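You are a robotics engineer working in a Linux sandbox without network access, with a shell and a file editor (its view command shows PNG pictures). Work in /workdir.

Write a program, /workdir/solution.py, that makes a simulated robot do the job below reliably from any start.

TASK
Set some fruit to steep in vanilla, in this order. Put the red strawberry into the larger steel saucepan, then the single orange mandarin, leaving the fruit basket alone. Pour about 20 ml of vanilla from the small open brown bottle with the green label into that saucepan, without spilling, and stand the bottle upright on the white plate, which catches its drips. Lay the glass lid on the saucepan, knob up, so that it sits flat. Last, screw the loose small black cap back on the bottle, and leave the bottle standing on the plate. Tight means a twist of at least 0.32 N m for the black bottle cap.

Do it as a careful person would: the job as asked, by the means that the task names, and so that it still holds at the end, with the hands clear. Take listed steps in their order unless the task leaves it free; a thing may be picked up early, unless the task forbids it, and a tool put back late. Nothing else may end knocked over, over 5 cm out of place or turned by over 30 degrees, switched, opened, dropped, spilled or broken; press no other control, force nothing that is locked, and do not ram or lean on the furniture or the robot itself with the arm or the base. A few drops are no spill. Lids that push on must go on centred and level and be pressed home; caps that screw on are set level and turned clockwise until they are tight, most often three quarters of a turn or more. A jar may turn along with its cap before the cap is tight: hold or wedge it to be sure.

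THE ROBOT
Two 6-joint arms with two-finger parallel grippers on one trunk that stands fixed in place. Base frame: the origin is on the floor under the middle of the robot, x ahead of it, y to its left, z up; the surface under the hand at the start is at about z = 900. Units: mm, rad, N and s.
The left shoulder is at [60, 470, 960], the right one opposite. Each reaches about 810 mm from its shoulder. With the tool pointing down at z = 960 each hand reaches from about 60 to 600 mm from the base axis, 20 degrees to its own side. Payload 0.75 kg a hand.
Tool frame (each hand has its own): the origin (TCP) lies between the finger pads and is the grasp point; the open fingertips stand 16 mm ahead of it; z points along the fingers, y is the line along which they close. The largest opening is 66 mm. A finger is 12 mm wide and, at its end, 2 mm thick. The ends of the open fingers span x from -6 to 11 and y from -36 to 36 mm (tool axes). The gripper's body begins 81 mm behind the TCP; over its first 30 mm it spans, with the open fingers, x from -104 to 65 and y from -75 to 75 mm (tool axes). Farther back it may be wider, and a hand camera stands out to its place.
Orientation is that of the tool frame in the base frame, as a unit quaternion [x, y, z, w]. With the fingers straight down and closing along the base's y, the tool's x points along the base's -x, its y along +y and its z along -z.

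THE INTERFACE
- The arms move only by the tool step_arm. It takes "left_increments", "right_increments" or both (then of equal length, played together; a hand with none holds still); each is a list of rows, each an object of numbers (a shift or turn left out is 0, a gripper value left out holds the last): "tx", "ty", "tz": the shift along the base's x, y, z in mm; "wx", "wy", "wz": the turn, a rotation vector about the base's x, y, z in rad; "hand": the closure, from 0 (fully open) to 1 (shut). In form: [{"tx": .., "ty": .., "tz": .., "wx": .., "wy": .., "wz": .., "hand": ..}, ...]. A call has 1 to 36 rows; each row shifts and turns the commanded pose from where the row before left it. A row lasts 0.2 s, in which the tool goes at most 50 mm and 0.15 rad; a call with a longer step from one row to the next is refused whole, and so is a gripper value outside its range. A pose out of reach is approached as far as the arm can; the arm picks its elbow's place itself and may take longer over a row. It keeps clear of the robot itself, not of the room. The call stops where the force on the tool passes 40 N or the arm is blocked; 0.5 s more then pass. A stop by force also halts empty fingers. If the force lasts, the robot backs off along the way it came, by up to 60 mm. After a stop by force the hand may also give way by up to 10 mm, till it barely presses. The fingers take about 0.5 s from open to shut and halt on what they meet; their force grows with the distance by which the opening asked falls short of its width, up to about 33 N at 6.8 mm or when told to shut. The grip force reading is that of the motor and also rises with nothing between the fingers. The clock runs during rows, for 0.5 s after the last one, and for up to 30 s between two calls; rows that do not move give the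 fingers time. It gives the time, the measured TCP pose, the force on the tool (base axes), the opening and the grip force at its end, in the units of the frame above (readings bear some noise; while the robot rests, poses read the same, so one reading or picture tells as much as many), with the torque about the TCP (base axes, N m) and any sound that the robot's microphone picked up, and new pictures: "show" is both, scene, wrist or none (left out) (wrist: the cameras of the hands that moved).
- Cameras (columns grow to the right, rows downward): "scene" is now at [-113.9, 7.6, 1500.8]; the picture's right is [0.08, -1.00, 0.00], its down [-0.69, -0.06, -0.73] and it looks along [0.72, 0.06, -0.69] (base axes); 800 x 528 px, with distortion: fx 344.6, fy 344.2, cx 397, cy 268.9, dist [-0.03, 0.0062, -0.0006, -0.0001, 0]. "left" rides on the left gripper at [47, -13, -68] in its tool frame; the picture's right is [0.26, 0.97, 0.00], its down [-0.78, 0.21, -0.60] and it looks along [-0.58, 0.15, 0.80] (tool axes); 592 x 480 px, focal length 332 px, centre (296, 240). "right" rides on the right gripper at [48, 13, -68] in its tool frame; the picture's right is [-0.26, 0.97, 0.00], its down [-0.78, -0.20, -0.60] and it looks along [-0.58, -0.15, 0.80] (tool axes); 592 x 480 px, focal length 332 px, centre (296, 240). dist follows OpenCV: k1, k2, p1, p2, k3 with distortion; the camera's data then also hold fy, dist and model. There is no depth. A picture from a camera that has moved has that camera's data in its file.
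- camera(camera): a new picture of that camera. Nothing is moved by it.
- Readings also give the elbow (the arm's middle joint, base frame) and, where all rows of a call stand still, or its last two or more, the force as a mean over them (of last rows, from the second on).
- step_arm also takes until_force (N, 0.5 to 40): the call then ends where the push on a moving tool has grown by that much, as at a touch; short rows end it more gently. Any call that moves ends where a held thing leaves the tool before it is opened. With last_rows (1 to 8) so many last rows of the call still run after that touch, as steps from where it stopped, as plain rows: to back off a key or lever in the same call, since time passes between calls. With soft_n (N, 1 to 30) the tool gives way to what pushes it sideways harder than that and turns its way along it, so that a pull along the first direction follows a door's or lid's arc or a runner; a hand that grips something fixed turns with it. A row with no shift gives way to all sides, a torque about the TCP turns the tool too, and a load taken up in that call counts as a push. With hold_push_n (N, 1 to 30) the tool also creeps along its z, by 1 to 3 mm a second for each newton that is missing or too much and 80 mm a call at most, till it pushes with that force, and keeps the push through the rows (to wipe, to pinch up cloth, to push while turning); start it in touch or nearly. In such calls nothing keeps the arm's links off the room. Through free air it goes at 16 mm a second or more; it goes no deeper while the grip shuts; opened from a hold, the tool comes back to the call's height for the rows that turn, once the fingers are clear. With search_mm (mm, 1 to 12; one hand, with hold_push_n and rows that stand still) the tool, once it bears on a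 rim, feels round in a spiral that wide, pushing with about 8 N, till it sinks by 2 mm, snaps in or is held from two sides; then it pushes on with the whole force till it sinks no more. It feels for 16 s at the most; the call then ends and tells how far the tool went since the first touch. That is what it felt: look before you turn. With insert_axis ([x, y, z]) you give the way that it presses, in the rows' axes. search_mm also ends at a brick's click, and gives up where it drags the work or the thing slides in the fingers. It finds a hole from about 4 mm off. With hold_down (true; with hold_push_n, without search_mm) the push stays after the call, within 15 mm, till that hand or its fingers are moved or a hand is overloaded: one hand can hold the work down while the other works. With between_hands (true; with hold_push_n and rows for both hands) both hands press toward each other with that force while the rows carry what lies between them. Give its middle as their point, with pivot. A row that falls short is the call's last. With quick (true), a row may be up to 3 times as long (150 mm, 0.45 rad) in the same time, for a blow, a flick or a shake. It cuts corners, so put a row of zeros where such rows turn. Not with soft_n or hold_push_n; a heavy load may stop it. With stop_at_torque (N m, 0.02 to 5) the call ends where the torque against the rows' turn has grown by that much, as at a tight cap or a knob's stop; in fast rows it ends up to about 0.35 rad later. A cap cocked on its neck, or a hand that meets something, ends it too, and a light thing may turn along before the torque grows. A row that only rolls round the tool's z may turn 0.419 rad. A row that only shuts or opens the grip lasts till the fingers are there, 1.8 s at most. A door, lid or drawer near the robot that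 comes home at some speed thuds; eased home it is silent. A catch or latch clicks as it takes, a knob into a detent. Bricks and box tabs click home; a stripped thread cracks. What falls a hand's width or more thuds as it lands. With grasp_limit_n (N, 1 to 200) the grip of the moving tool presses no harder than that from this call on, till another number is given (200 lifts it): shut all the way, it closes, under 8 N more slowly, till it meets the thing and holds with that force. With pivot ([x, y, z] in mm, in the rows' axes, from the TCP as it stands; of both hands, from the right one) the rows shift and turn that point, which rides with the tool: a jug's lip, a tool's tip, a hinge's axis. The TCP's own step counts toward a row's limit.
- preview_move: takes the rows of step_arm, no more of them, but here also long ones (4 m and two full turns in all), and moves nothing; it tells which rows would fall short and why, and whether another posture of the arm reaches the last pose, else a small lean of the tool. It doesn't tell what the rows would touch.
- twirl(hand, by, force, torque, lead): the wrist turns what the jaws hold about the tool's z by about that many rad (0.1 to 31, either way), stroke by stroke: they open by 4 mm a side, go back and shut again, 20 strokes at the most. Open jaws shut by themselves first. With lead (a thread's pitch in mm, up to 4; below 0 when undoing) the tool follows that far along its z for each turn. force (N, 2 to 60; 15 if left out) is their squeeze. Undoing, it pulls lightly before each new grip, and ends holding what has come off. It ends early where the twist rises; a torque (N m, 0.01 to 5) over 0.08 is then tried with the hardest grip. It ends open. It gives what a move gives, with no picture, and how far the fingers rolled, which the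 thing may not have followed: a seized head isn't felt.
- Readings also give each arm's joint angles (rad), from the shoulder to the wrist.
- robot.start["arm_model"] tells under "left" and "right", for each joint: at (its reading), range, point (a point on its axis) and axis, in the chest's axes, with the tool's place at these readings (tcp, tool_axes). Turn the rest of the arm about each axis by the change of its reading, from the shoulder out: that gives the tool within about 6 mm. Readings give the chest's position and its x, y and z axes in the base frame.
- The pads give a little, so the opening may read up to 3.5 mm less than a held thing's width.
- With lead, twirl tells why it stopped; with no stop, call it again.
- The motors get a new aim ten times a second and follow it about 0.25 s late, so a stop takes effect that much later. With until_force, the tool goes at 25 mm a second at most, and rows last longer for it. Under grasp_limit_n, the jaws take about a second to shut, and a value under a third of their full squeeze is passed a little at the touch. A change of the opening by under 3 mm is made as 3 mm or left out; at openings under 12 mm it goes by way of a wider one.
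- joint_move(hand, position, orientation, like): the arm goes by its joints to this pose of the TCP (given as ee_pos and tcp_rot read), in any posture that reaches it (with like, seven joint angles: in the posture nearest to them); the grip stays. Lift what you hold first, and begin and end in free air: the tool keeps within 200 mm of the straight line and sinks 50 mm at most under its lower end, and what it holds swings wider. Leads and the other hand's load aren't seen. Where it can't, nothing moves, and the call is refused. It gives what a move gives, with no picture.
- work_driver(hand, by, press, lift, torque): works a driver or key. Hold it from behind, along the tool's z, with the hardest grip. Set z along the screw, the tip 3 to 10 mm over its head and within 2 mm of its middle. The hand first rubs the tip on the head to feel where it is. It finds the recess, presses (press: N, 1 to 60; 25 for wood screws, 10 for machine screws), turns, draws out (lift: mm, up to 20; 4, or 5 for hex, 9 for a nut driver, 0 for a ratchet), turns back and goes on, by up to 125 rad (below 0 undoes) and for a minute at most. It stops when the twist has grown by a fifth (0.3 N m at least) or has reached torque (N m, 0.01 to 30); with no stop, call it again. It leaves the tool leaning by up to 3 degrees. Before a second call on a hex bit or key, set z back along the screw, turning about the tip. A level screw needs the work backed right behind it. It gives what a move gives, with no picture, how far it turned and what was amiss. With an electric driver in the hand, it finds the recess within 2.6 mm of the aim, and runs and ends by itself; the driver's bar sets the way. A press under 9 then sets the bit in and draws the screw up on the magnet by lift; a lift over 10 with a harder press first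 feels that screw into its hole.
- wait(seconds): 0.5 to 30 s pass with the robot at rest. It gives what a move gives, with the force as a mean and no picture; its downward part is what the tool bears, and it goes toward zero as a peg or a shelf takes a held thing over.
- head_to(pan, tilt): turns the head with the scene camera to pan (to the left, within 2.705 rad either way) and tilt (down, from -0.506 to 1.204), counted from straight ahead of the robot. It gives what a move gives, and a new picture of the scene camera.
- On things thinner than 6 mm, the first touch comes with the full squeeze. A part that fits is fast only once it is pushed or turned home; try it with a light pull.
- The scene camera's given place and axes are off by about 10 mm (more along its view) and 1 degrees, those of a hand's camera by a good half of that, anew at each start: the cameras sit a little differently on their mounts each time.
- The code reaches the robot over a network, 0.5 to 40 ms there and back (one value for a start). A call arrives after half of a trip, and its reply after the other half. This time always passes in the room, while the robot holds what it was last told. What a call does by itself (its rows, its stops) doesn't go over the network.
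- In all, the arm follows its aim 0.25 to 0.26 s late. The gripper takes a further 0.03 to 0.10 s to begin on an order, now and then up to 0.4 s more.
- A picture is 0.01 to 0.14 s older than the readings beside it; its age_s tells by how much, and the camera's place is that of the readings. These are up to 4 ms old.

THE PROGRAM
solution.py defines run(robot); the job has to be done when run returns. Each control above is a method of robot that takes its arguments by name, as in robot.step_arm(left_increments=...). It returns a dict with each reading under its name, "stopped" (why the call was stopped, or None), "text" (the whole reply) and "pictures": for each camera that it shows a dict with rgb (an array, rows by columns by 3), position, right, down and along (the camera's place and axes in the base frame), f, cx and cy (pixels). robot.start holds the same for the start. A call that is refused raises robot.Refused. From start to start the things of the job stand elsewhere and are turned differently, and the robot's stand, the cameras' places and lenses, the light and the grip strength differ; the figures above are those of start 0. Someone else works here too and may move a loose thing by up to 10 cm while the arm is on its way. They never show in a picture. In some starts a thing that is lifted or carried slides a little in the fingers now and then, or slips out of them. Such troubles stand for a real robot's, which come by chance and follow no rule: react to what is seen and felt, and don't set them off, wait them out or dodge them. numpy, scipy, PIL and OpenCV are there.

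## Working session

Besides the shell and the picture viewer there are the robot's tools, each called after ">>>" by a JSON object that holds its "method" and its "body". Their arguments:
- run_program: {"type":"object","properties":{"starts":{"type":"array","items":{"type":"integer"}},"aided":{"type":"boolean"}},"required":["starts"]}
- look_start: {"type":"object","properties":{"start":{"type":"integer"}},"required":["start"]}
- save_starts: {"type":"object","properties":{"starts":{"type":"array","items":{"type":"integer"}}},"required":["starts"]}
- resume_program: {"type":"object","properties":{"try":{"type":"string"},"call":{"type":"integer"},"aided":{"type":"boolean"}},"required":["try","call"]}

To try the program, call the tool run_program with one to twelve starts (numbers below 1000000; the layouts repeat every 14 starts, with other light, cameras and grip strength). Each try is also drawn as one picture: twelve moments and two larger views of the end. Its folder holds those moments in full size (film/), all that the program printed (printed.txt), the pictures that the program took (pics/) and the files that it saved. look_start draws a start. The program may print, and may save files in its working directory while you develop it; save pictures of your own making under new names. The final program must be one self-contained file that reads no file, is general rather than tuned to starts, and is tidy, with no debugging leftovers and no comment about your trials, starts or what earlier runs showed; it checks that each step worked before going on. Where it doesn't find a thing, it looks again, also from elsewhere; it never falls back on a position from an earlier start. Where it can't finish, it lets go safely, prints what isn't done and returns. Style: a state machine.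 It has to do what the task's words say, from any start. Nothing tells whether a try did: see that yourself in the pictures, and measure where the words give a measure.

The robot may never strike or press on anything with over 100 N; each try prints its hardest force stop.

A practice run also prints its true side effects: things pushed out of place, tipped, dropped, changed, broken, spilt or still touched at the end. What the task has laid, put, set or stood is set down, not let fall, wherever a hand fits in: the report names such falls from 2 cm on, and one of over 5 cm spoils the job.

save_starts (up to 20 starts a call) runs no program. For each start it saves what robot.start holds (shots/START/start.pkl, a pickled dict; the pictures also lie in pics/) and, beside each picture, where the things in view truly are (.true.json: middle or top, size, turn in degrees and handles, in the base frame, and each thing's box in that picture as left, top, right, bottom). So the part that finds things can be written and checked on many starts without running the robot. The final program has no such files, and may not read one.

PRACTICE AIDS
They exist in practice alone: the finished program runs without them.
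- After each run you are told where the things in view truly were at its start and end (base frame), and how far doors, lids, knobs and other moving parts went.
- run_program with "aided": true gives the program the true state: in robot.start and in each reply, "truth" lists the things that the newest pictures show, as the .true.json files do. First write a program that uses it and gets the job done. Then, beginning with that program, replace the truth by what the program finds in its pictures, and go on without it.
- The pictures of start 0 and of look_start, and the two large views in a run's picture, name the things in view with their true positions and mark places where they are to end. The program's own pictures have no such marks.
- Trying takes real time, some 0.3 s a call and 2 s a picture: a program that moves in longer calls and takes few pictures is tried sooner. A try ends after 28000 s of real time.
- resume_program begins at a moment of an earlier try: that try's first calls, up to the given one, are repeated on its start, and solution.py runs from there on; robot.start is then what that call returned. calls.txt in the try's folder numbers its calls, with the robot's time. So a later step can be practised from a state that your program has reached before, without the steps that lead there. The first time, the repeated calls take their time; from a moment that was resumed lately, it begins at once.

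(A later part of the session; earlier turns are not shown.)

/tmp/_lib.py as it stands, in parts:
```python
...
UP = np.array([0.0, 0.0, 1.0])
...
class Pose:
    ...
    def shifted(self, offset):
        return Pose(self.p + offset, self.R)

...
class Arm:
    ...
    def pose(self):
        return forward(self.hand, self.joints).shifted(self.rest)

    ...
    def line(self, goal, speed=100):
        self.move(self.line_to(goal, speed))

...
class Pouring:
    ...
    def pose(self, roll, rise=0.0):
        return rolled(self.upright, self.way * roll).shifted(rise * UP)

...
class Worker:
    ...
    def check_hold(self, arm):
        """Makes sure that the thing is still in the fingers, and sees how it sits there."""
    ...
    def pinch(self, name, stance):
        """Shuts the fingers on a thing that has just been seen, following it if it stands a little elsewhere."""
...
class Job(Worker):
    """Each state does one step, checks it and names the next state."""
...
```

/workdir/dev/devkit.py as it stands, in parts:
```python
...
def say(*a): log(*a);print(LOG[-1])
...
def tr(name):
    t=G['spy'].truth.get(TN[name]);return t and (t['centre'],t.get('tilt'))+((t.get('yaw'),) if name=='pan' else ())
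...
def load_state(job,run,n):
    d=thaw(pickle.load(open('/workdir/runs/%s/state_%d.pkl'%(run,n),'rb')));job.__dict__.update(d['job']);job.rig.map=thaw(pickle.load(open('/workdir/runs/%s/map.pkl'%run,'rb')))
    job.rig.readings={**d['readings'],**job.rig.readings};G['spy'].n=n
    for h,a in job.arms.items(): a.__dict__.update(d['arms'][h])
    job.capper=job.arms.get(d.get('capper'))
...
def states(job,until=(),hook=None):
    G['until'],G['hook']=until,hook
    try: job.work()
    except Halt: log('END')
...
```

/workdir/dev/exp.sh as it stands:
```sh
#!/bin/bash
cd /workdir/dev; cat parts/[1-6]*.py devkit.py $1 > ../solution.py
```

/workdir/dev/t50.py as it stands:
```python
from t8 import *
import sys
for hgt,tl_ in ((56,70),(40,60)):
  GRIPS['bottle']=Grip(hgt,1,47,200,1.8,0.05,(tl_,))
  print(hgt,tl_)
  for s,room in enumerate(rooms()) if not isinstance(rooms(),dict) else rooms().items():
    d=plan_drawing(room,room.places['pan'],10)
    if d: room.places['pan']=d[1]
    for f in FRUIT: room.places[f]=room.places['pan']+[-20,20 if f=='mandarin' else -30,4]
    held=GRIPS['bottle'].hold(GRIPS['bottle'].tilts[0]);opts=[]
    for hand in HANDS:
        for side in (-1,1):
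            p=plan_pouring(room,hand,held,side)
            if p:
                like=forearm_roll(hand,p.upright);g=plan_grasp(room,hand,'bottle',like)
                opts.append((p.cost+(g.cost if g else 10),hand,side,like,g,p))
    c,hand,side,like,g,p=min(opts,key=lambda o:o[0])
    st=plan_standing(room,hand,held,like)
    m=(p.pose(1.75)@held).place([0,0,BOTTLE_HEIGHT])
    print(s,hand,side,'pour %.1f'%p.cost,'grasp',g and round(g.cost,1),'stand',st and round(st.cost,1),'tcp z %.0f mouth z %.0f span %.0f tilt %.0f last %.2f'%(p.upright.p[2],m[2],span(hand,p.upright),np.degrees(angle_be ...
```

```bash
cd /workdir/dev; sed -i 's/  for s,room in enumerate.*/  for s,room in rooms():/' t50.py; python t50.py
```

```text
56 70
0 right 1 pour 1.5 grasp 2.0 stand 1.1 tcp z 1071 mouth z 1065 span 574 tilt 78 last 1.86 [1.3 1.4]
1 left 1 pour 1.4 grasp 1.9 stand 0.5 tcp z 1071 mouth z 1065 span 537 tilt 78 last 1.86 [1.5 0.6]
2 left -1 pour 1.2 grasp 2.0 stand 0.5 tcp z 1071 mouth z 1065 span 480 tilt 78 last 1.86 [-1.5  0.6]
3 right 1 pour 1.5 grasp 2.0 stand 1.1 tcp z 1071 mouth z 1065 span 571 tilt 78 last 1.86 [1.3 1.3]
4 right 1 pour 1.5 grasp 2.0 stand 1.1 tcp z 1071 mouth z 1065 span 574 tilt 78 last 1.86 [1.3 1.4]
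5 right 1 pour 1.5 grasp 2.0 stand 2.5 tcp z 1071 mouth z 1065 span 574 tilt 78 last 1.86 [1.3 1.4]
6 right -1 pour 2.2 grasp 2.0 stand 0.7 tcp z 1071 mouth z 1065 span 577 tilt 78 last 1.86 [-1.3  1.4]
7 right 1 pour 1.4 grasp 2.0 stand 0.5 tcp z 1071 mouth z 1065 span 568 tilt 78 last 1.86 [1.4 1.3]
8 right 1 pour 1.2 grasp 1.9 stand 0.3 tcp z 1071 mouth z 1065 span 523 tilt 78 last 1.86 [1.5 1.1]
9 right 1 pour 1.2 grasp 1.9 stand 0.8 tcp z 1071 mouth z 1065 span 525 tilt 78 last 1.86 [1.6 1. ]
10 right 1 pour 1.5 grasp 2.0 stand 1.1 tcp z 1071 mouth z 1065 span 574 tilt 78 last 1.86 [1.3 1.4]
11 left 1 pour 1.4 grasp 2.3 stand 0.8 tcp z 1071 mouth z 1065 span 532 tilt 78 last 1.86 [1.3 0.6]
12 right 1 pour 1.5 grasp 2.0 stand 0.9 tcp z 1071 mouth z 1065 span 574 tilt 78 last 1.86 [1.3 1.4]
13 left 1 pour 1.4 grasp 1.9 stand 0.5 tcp z 1071 mouth z 1065 span 531 tilt 78 last 1.86 [1.5 0.6]
40 60
0 right 1 pour 1.7 grasp 1.7 stand 1.0 tcp z 1070 mouth z 1066 span 585 tilt 78 last 1.93 [1.2 1.2]
1 left 1 pour 1.3 grasp 1.8 stand 0.5 tcp z 1056 mouth z 1058 span 532 tilt 70 last 2.03 [1.1 0.6]
2 left -1 pour 1.1 grasp 1.9 stand 0.3 tcp z 1056 mouth z 1058 span 489 tilt 70 last 2.03 [-1.   0.6]
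3 right 1 pour 1.6 grasp 1.7 stand 1.0 tcp z 1070 mouth z 1066 span 582 tilt 78 last 1.93 [1.2 1. ]
4 right 1 pour 1.7 grasp 1.7 stand 1.0 tcp z 1070 mouth z 1066 span 585 tilt 78 last 1.93 [1.2 1.2]
5 right 1 pour 1.7 grasp 1.7 stand 2.5 tcp z 1070 mouth z 1066 span 585 tilt 78 last 1.93 [1.2 1.2]
6 right -1 pour 2.4 grasp 1.7 stand 0.7 tcp z 1063 mouth z 1060 span 586 tilt 78 last 1.93 [-1.2  1.2]
7 right 1 pour 1.6 grasp 1.7 stand 0.5 tcp z 1070 mouth z 1066 span 579 tilt 78 last 1.93 [1.2 1.2]
8 right 1 pour 1.1 grasp 1.7 stand 0.3 tcp z 1056 mouth z 1058 span 532 tilt 70 last 2.03 [1.2 1.2]
9 right 1 pour 1.1 grasp 1.7 stand 0.9 tcp z 1056 mouth z 1058 span 534 tilt 70 last 2.03 [1.2 1. ]
10 right 1 pour 1.7 grasp 1.7 stand 1.0 tcp z 1070 mouth z 1066 span 585 tilt 78 last 1.93 [1.2 1.2]
11 left -1 pour 1.1 grasp 2.2 stand 0.5 tcp z 1056 mouth z 1058 span 527 tilt 70 last 2.03 [-0.8  0.5]
12 right 1 pour 1.7 grasp 1.7 stand 0.8 tcp z 1070 mouth z 1066 span 585 tilt 78 last 1.93 [1.2 1.2]
13 left 1 pour 1.3 grasp 1.8 stand 0.5 tcp z 1056 mouth z 1058 span 526 tilt 70 last 2.03 [1.1 0.6]
```

```bash
cd /workdir/dev; cat > e24.py <<'E'
def body(job,spy):
    load_state(job,'038_start17',139);arm=job.arms['right']
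    def take(self,name,stance):
        stance=self.pinch(name,stance);arm.load,arm.held=name,stance.held
        z0=arm.pose
        for k in range(1,5):
            try: arm.line(z0.shifted(40*k*UP),100)
            except Trouble as t: say(t)
            spy.camera(camera='scene');say(k,arm.pose.p,'w %.1f'%arm.opening,tr('bottle'))
            if arm.opening<30: break
            self.check_hold(arm)
        raise Halt
    Job.take=take
    states(job)
E
./exp.sh e24.py
```

```text
(no output)
```

>>> {"method": "resume_program", "body": {"try": "038_start17", "call": 139, "aided": true}}

```text
start 17: the program ran to its end; ended at 256 s after 23 calls; force stops 8, the hardest at 40 N; side effects: vanilla bottle is still touched; picture: runs/044_start17/film.png
truly, at the start (base frame, mm): strawberry middle [320.0, -243.0, 922.0], turned -131.0 degrees; saucepan middle [693.0, 30.0, 949.0], turned 0.0 degrees; mandarin middle [566.0, 181.0, 923.0], turned 89.0 degrees; vanilla extract bottle middle [500.0, -159.0, 962.0], turned 170.0 degrees; side plate middle [395.0, -10.0, 910.0], turned -90.0 degrees; saucepan lid middle [371.0, 237.0, 929.0], turned 81.0 degrees; silicone spatula middle [430.0, 500.0, 906.0], turned -90.0 degrees; black bottle cap middle [395.0, -62.0, 914.0], turned -90.0 degrees
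truly, at the end (base frame, mm): strawberry middle [623.0, 27.0, 927.0], turned -87.0 degrees; saucepan middle [659.0, 35.0, 949.0], turned -4.0 degrees; mandarin middle [577.0, 39.0, 928.0], turned 102.0 degrees; vanilla extract bottle middle [497.0, -159.0, 1088.0], turned 166.0 degrees; side plate middle [395.0, -10.0, 910.0], turned -90.0 degrees; saucepan lid middle [371.0, 237.0, 929.0], turned 81.0 degrees; black bottle cap middle [395.0, -62.0, 914.0], turned -90.0 degrees; silicone spatula middle [430.0, 500.0, 906.0], turned -90.0 degrees; teaspoon middle [680.0, -200.0, 907.0], turned -4.0 degrees; spoon middle [690.0, -135.0, 909.0], turned 2.0 degrees; whisk middle [730.0, -290.0, 927.0], turned 3.0 degrees; ramekin middle [650.0, -410.0, 923.0], turned -90.0 degrees; hob power key middle [644.0, 505.0, 903.0], slid to -0.0 (shut 0.0, open 2.0); hob plus key middle [644.0, 542.0, 903.0], slid to -0.0 (shut 0.0, open 2.0); hob minus key middle [644.0, 570.0, 903.0], slid to -0.0 (shut 0.0, open 2.0); dial middle [890.0, -150.0, 948.0], turned to 0.0 degrees (shut 0.0, open 355.0)
truly, parts that move: hob power key slides from 0 (shut) to 2 (open) mm: -0 at the start, -0 to -0 on the way, -0 at the end; hob plus key slides from 0 (shut) to 2 (open) mm: -0 at the start, -0 to -0 on the way, -0 at the end; hob minus key slides from 0 (shut) to 2 (open) mm: -0 at the start, -0 to -0 on the way, -0 at the end; back right ring key slides from 0 (shut) to 2 (open) mm: -0 at the start, -0 to -0 on the way, -0 at the end; top baking drawer slides from 0 (shut) to 380 (open) mm: 0 at the start, 0 to 0 on the way, 0 at the end; front right ring key slides from 0 (shut) to 2 (open) mm: -0 at the start, -0 to -0 on the way, -0 at the end; back left ring key slides from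 0 (shut) to 2 (open) mm: -0 at the start, -0 to -0 on the way, -0 at the end; dial turns from 0 (shut) to 355 (open) degrees: 0 at the start, 0 to 0 on the way, 0 at the end
[152 251] 1 [ 501.1 -163.   979.4] w 46.0 ([498.0, -158.0, 964.0], 1)
[155 253] 2 [ 499.  -162.2 1019. ] w 46.0 ([496.0, -158.0, 1004.0], 2)
[158 255] 3 [ 500.7 -160.5 1062.6] w 46.0 ([498.0, -156.0, 1046.0], 1)
[161 256] 4 [ 500.2 -163.5 1105.5] w 46.0 ([497.0, -159.0, 1088.0], 2)
sim 256 s, real 36 s
```

```bash
cd /workdir; wc -l dev/parts/*; ls runs | tail -5
```

```text
   152 dev/parts/10_geometry.py
   145 dev/parts/20_pictures.py
   173 dev/parts/30_map.py
   354 dev/parts/40_things.py
   120 dev/parts/45_room.py
   268 dev/parts/50_arms.py
   323 dev/parts/55_plans.py
    35 dev/parts/57_gauge.py
   314 dev/parts/60_job.py
   616 dev/parts/65_states.py
  2500 total
043_start11
043_start13
043_start3
043_start4
044_start17
```

```bash
cd /workdir/dev; cat parts/60_job.py
```

```text
# ----------------------------------------------------------------------------------------------
# Skills: looking, travelling, taking and putting
# ----------------------------------------------------------------------------------------------

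SAFE_HEIGHT = COUNTER + 100.0      # hands and loads travel above this, over the kitchen's clutter


class Worker:
    def __init__(self, robot):
        self.rig, self.room = Rig(robot), Room()
        self.arms = self.rig.arms
        self.head_error = np.zeros(6)
        self.stowed = set()     # what lies in the pan or on another thing

    def loads(self):
        return [arm.load for arm in self.arms.values() if arm.load]

    # ---- looking

    def sight(self, name, pictures, within=140):
        """Looks for a thing near its last place, and notes where it is."""
        known = self.room.places.get(name)
        if name == "cap" and "bottle" in self.room.places and "bottle" not in self.loads():
            pictures = [picture.hiding(self.room.places["bottle"] + load_skin("bottle")) for picture in pictures]
        ways = [lambda: self.by_outline(name, pictures, known, within)]
        if name in FRUIT and known is not None:
            ways.insert(0 if self.room.in_pan(known) else 1, lambda: self.by_colour_in_pan(name, pictures))
        place = next((place for place in (way() for way in ways) if place is not None), None)
        note("sight", name, pictures, place)
        if place is not None:
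            self.room.update(name, place)
        return place

    def by_outline(self, name, pictures, known, within):
        floors = [COUNTER if known is None else self.room.floor(name, known)]
        for floor in (COUNTER + PLATE_FLOOR, COUNTER) if name == "cap" else floors:
            place = find(name, pictures, floor, known, within)
            if place is not None and abs(self.room.floor(name, place) - floor) > 1:
                place = find(name, pictures, self.room.floor(name, place), place, 25)
            if place is not None:
                return place
        return None

    def by_colour_in_pan(self, name, pictures):
        """In the pan a fruit may be half hidden; outside it, the steel may mirror it."""
        for picture in pictures:
            for guess in KINDS[name].guesses([picture], COUNTER + PAN_FLOOR):
                if over_pan_wall(self.room.places["pan"], picture.pose.p, guess + GRIPS[name].height * UP):
                    return guess
        return None

    def view(self, arm):
        """A picture of the hand's camera, less what its load and the other arm hide."""
        picture = arm.look().hiding(*self.arms[OTHER[arm.hand]].parts()[:4])
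        return picture.hiding((arm.pose @ arm.held).place(load_skin(arm.load))) if arm.load in SMALL else picture

    def head_picture(self):
        picture = Picture(self.rig.call("camera", camera="scene")["pictures"]["scene"])
        picture.pose = picture.pose.nudged(self.head_error)
        loads = [(arm.pose @ arm.held).place(load_skin(arm.load)) for arm in self.arms.values() if arm.load]
        return picture.hiding(*loads, *(part for arm in self.arms.values() for part in arm.parts()))

    def align_head(self):
        """Finds the scene camera's error from the things whose places are known."""
        picture, points, pixels = self.head_picture(), np.zeros((0, 3)), np.zeros((0, 2))
        for name, place in self.room.places.items():
            seen = find(name, [picture], place[2], place, 60)
            if seen is not None:
                points = np.vstack([points, place + KINDS[name].middle * UP])
                pixels = np.vstack([pixels, picture.project(seen + KINDS[name].middle * UP)])

        def misfit(step):
            gaps = picture.project(points, picture.pose.nudged(step)) - pixels
            return np.r_[gaps.ravel() / 0.5, step / [12, 12, 12, 0.02, 0.02, 0.02]]
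        step = least_squares(misfit, np.zeros(6), loss="soft_l1", x_scale="jac").x
        self.head_error = self.head_error + step
        note("head", len(points), step * [1, 1, 1, 57, 57, 57], misfit(step)[:-6] / 2)
        note("keep", "head", picture)

    def glance(self):
        """Notes where somebody has moved things to, as far as the scene camera shows it."""
        picture, room = self.head_picture(), self.room
        for name, place in room.places.items():
            if name == "cap" or name in self.stowed or name in self.loads():
                continue
            _, support, visible = KINDS[name].fit([picture], Pose(place), sliding(2.5))
            if visible > 0.7 and support < 0.42:
                seen = find(name, [picture], place[2], place, least=support + 0.15)
                if seen is not None and flat_distance(seen, place) > 12:
                    room.update(name, at_height(seen, room.floor(name, seen)))
                note("glance", name, place, seen, support)
        note("keep", "glance", picture)

    def sweep(self, hands, look, z=1130):
        """Pictures of the whole counter: a near row, and a far one with the hand rolled over."""
        pictures = []
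        for hand in hands:
            arm, side = self.alone(hand), INWARD[hand]
            for pose in ([polar_pose(hand, side * yaw, 330, z, -0.1) for yaw in (0.25, 0.6, 0.95)]
                         + [polar_pose(hand, side * yaw, 600, z, 0.8, side * 2.95) for yaw in (0.9, 0.6, 0.3)]):
                self.travel(arm, leaned_out(hand, pose))
                pictures.append(look(arm))
        return pictures

    def seek(self, name, hand=None):
        """Finds a thing anew: from near its last place, from beside that, then all over the counter."""
        known = self.room.places[name]
        free = [hand for hand in HANDS if not self.arms[hand].load]
        hand = hand or min(free, key=lambda hand: flat_distance(known, SHOULDER[hand]))
        arm = self.alone(hand)
        views = [overhead(hand, known), overhead(hand, known, 100, 0.1)]
        if name == "pan" or not self.room.in_pan(known):
            views = [vantage(hand, known), views[0], vantage(hand, known, 0.25), views[1]]
        for pose in views:
            self.travel(arm, pose)
            if self.sight(name, [self.view(arm)]) is not None:
                return self.room.places[name]
        if self.sight(name, self.sweep(free, self.view), within=2000) is None:
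            raise Trouble(f"the {name} is nowhere to be seen")
        return self.room.places[name]

    def align(self, arm, name):
        """Corrects the hand's pose and a near thing's place against each other."""
        picture, place = self.view(arm), self.room.places[name]
        basis = sliding(4)
        if name in FRUIT:
            # Seen from the side, an uneven shape tells little about its distance.
            toward = unit(place - picture.pose.p) * [1, 1, 0]
            basis[:3] -= 0.95 * np.outer(toward, toward @ basis[:3])
        else:
            basis = np.c_[basis, 0.3 * arm.wobble(place)] if picture.located else np.c_[basis / 2, arm.wobble(place)]
        pose, support, visible = kind_on(name, place[2]).fit([picture], Pose(place), basis)
        note("align", arm, name, picture, place, pose, support, visible)
        if support < 0.5 or visible < 0.12:
            raise Trouble(f"the {name} is not where it was")
        if picture.located:
            place = at_height(pose.p, place[2])
            self.room.update(name, place)
        arm.believe(Pose(place) @ pose.inverse() @ arm.pose)
        return place

    def holder(self, name):
        for arm in self.arms.values():
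            if arm.load == name:
                return arm
        raise Trouble(f"no hand holds the {name}")

    def still_holds(self, arm):
        return GRIPS[arm.load].fits(arm.opening)

    def feel_hold(self, arm):
        if not self.still_holds(arm):
            raise Trouble(f"the {arm.load} has left the fingers")

    def check_hold(self, arm):
        """Makes sure that the thing is still in the fingers, and sees how it sits there."""
        self.feel_hold(arm)
        picture, kind, grip = arm.look(), KINDS[arm.load], GRIPS[arm.load]
        if arm.load in FRUIT:
            return
        picture.pose = arm.mount
        down = -UP @ arm.pose.R * [1, 0, 1]
        play = about(np.diag([1.5, 0.6, 1.5, 0.01, grip.swivel, 0.01]), arm.held.place(grip.height * UP), arm.held.p)
        needed = 0.75 if arm.load == "cap" else 0.55
        for guess in [arm.held.shifted(slide * down) for slide in np.arange(0, min(grip.height - 7, 32), 9)]:
            held, support, visible = fit_outline([picture], kind.outline, guess, np.c_[np.r_[3 * down, 0, 0, 0], play],
                                                 kind.slack)
            note("hold", arm, picture, held, support, visible)
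            if support > needed and visible > 0.2:
                arm.held = held
            needed = max(needed, support + 0.1, 0.65)
            if support > 0.7:
                break

    # ---- moving

    def rest_pose(self, hand):
        return polar_pose(hand, 0.15 * INWARD[hand], 300, 1160, 0)

    def alone(self, hand):
        """The arm, once the other one has gone out of its way (if that holds nothing)."""
        other = self.arms[OTHER[hand]]
        if not other.load and np.linalg.norm(other.pose.p - self.rest_pose(other.hand).p) > 40:
            self.travel(other, self.rest_pose(other.hand))
        return self.arms[hand]

    def step_aside(self, arm):
        """Swings a loaded arm to its own side, so that the other one can look."""
        self.alone(arm.hand)
        self.rise(arm)
        self.travel(arm, arm.pose.turned((0.25 * INWARD[arm.hand] - arm.joints[0]) * UP, SHOULDER[arm.hand]))

    def travel(self, arm, goal, speed=None):
        """Swings the arm to the pose; where something is in the way, it first goes straight up."""
        speed = speed or (130 if arm.load else 220)
        rise = self.free_arc(arm, goal) if self.room.places else 0.0
        if rise is None:
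            self.rise(arm)
            rise = self.free_arc(arm, goal)
        if rise is None:
            raise Trouble(f"the {arm.hand} arm finds no free way")
        arm.move(arm.arc_to(goal, speed, rise))

    def free_arc(self, arm, goal):
        """The least rise of the shoulder with which the swing to the pose clears everything, or None."""
        other = cKDTree(self.arms[OTHER[arm.hand]].bulk())

        def margins(q):
            points = arm.bulk(q)
            apart = other.query(points, distance_upper_bound=40)[0].min()
            return np.array([points[:, 2].min(), min(self.room.clearance(points, [arm.load]), apart)])

        def is_free(q):
            pose = forward(arm.hand, q).shifted(arm.rest)
            needed = [margin + flat_distance(pose.p, end) * np.array([0.8, 0.15]) - [15, 3] for end, margin in ends]
            level = arm.load not in ("bottle", "lid") or bottle_tilt(pose, arm.held) < 0.7
            return level and np.all(margins(q) >= np.min(needed + [[SAFE_HEIGHT, 25]], 0))

        ends = [(arm.pose.p, margins(arm.joints)), (goal.p, margins(arm.solve(goal)))]
        return next((rise for rise in (0, 0.07, 0.14, 0.24, 0.36, 0.5)
                     if all(map(is_free, arm.arc_to(goal, 110, rise)))), None)

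    def rise(self, arm):
        """Straight up out of whatever the hand is near; an empty one opens a little first."""
        if not arm.load:
            arm.grip(min(arm.opening + 24, MAX_OPENING))
        height = np.clip(SAFE_HEIGHT + 90 - arm.pose.p[2], 0, 110)
        if height > 5:
            arm.move(arm.through([leaned_out(arm.hand, arm.pose.shifted(share * height * UP), 0.6)
                                  for share in (0.25, 0.5, 0.75, 1)], 60))

    # ---- handling

    def pinch(self, name, stance):
        """Shuts the fingers on a thing that has just been seen, following it if it stands a little elsewhere."""
        arm, grip = self.alone(stance.hand), GRIPS[name]
        if arm.opening < MAX_OPENING - 1.5:
            arm.grip(MAX_OPENING)
        self.travel(arm, stance.back)
        stance = stance.at(self.align(arm, name))
        axis = stance.down.R[:, 2]
        before = leaned_out(arm.hand, stance.down.shifted(-28 * axis))
        arm.line(before, 60)
        arm.settle(before, within=2, along=axis)
        arm.line(leaned_out(arm.hand, stance.down.shifted(-4 * axis)), 45)
        stance = stance.at(self.align(arm, name))
        arm.settle(stance.down, within=grip.precision)
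        width = arm.grip(0, grip.force, 7 if grip.force < 8 else 3)
        note("took", arm, name, stance)
        if not grip.fits(width):
            raise Trouble(f"the fingers missed the {name}")
        return stance

    def take(self, name, stance, lift=True):
        arm, grip, stance = self.arms[stance.hand], GRIPS[name], self.pinch(name, stance)
        seen = arm.pose.inverse() @ Pose(stance.place, rot_z(stance.yaw))
        arm.load, arm.held = name, Pose(seen.p - [0, seen.place(grip.height * UP)[1], 0], seen.R)
        if lift:
            arm.move(arm.through([leaned_out(arm.hand, stance.down.shifted(share * LIFT * UP), 0.6)
                                  for share in (1, 1.75, 2.5)], 40))
        self.check_hold(arm)
        return stance

    def lower(self, arm, stance):
        """Sets the load down at the stance's place and keeps hold of it."""
        self.travel(arm, stance.up)
        self.check_hold(arm)
        stance = stance.at(stance.place, arm.held)
        near = leaned_out(arm.hand, stance.down.shifted(8 * UP))
        arm.line(near, 40)
        arm.settle(near, within=1.8, along=UP)
        arm.line(stance.down.shifted(-2 * UP), 20)
        self.room.places[arm.load] = at_height((arm.pose @ arm.held).p, stance.place[2])
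        note("lowered", arm, stance)

    def let_go(self, arm):
        """Opens the fingers and draws them back."""
        arm.load = None
        arm.grip(MAX_OPENING)
        arm.line(leaned_out(arm.hand, arm.pose.shifted(-STANDOFF * arm.pose.R[:, 2]), 0.5), 70)

    def put(self, arm, stance):
        name = arm.load
        self.lower(arm, stance)
        self.let_go(arm)
        self.align(arm, name)

    def hand_over(self, name, taker, like=0.0):
        """Has the other arm stand a thing where the taker reaches it."""
        giver, room = OTHER[taker], self.room
        grasp = plan_grasp(room, giver, name)
        options = []
        for spot in room.free_spots(name) if grasp else ():
            there = with_thing(room, name, spot)
            if flat_distance(spot, SHOULDER[taker]) > flat_distance(grasp.place, SHOULDER[taker]) - 20:
                continue
            if name == "bottle" and room.on_plate(spot):
                continue
            stance = plan_stance(room, giver, name, spot, grasp.held, forearm_roll(giver, grasp.down))
            if stance is None and name != "bottle":
                stance = plan_grasp(there, giver, name)
                if stance is not None:
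                    again = plan_stance(room, giver, name, grasp.place, stance.held)
                    grasp, stance = (again, stance) if again else (grasp, None)
            onward = stance and plan_grasp(there, taker, name, like)
            if onward:
                options.append((stance.cost + onward.cost + 0.1 * len(options), grasp, stance))
            if len(options) > 5:
                break
        if not options:
            raise Trouble(f"the {name} is out of reach")
        _, grasp, stance = min(options, key=lambda option: option[0])
        self.take(name, grasp)
        self.put(self.arms[giver], stance)
```

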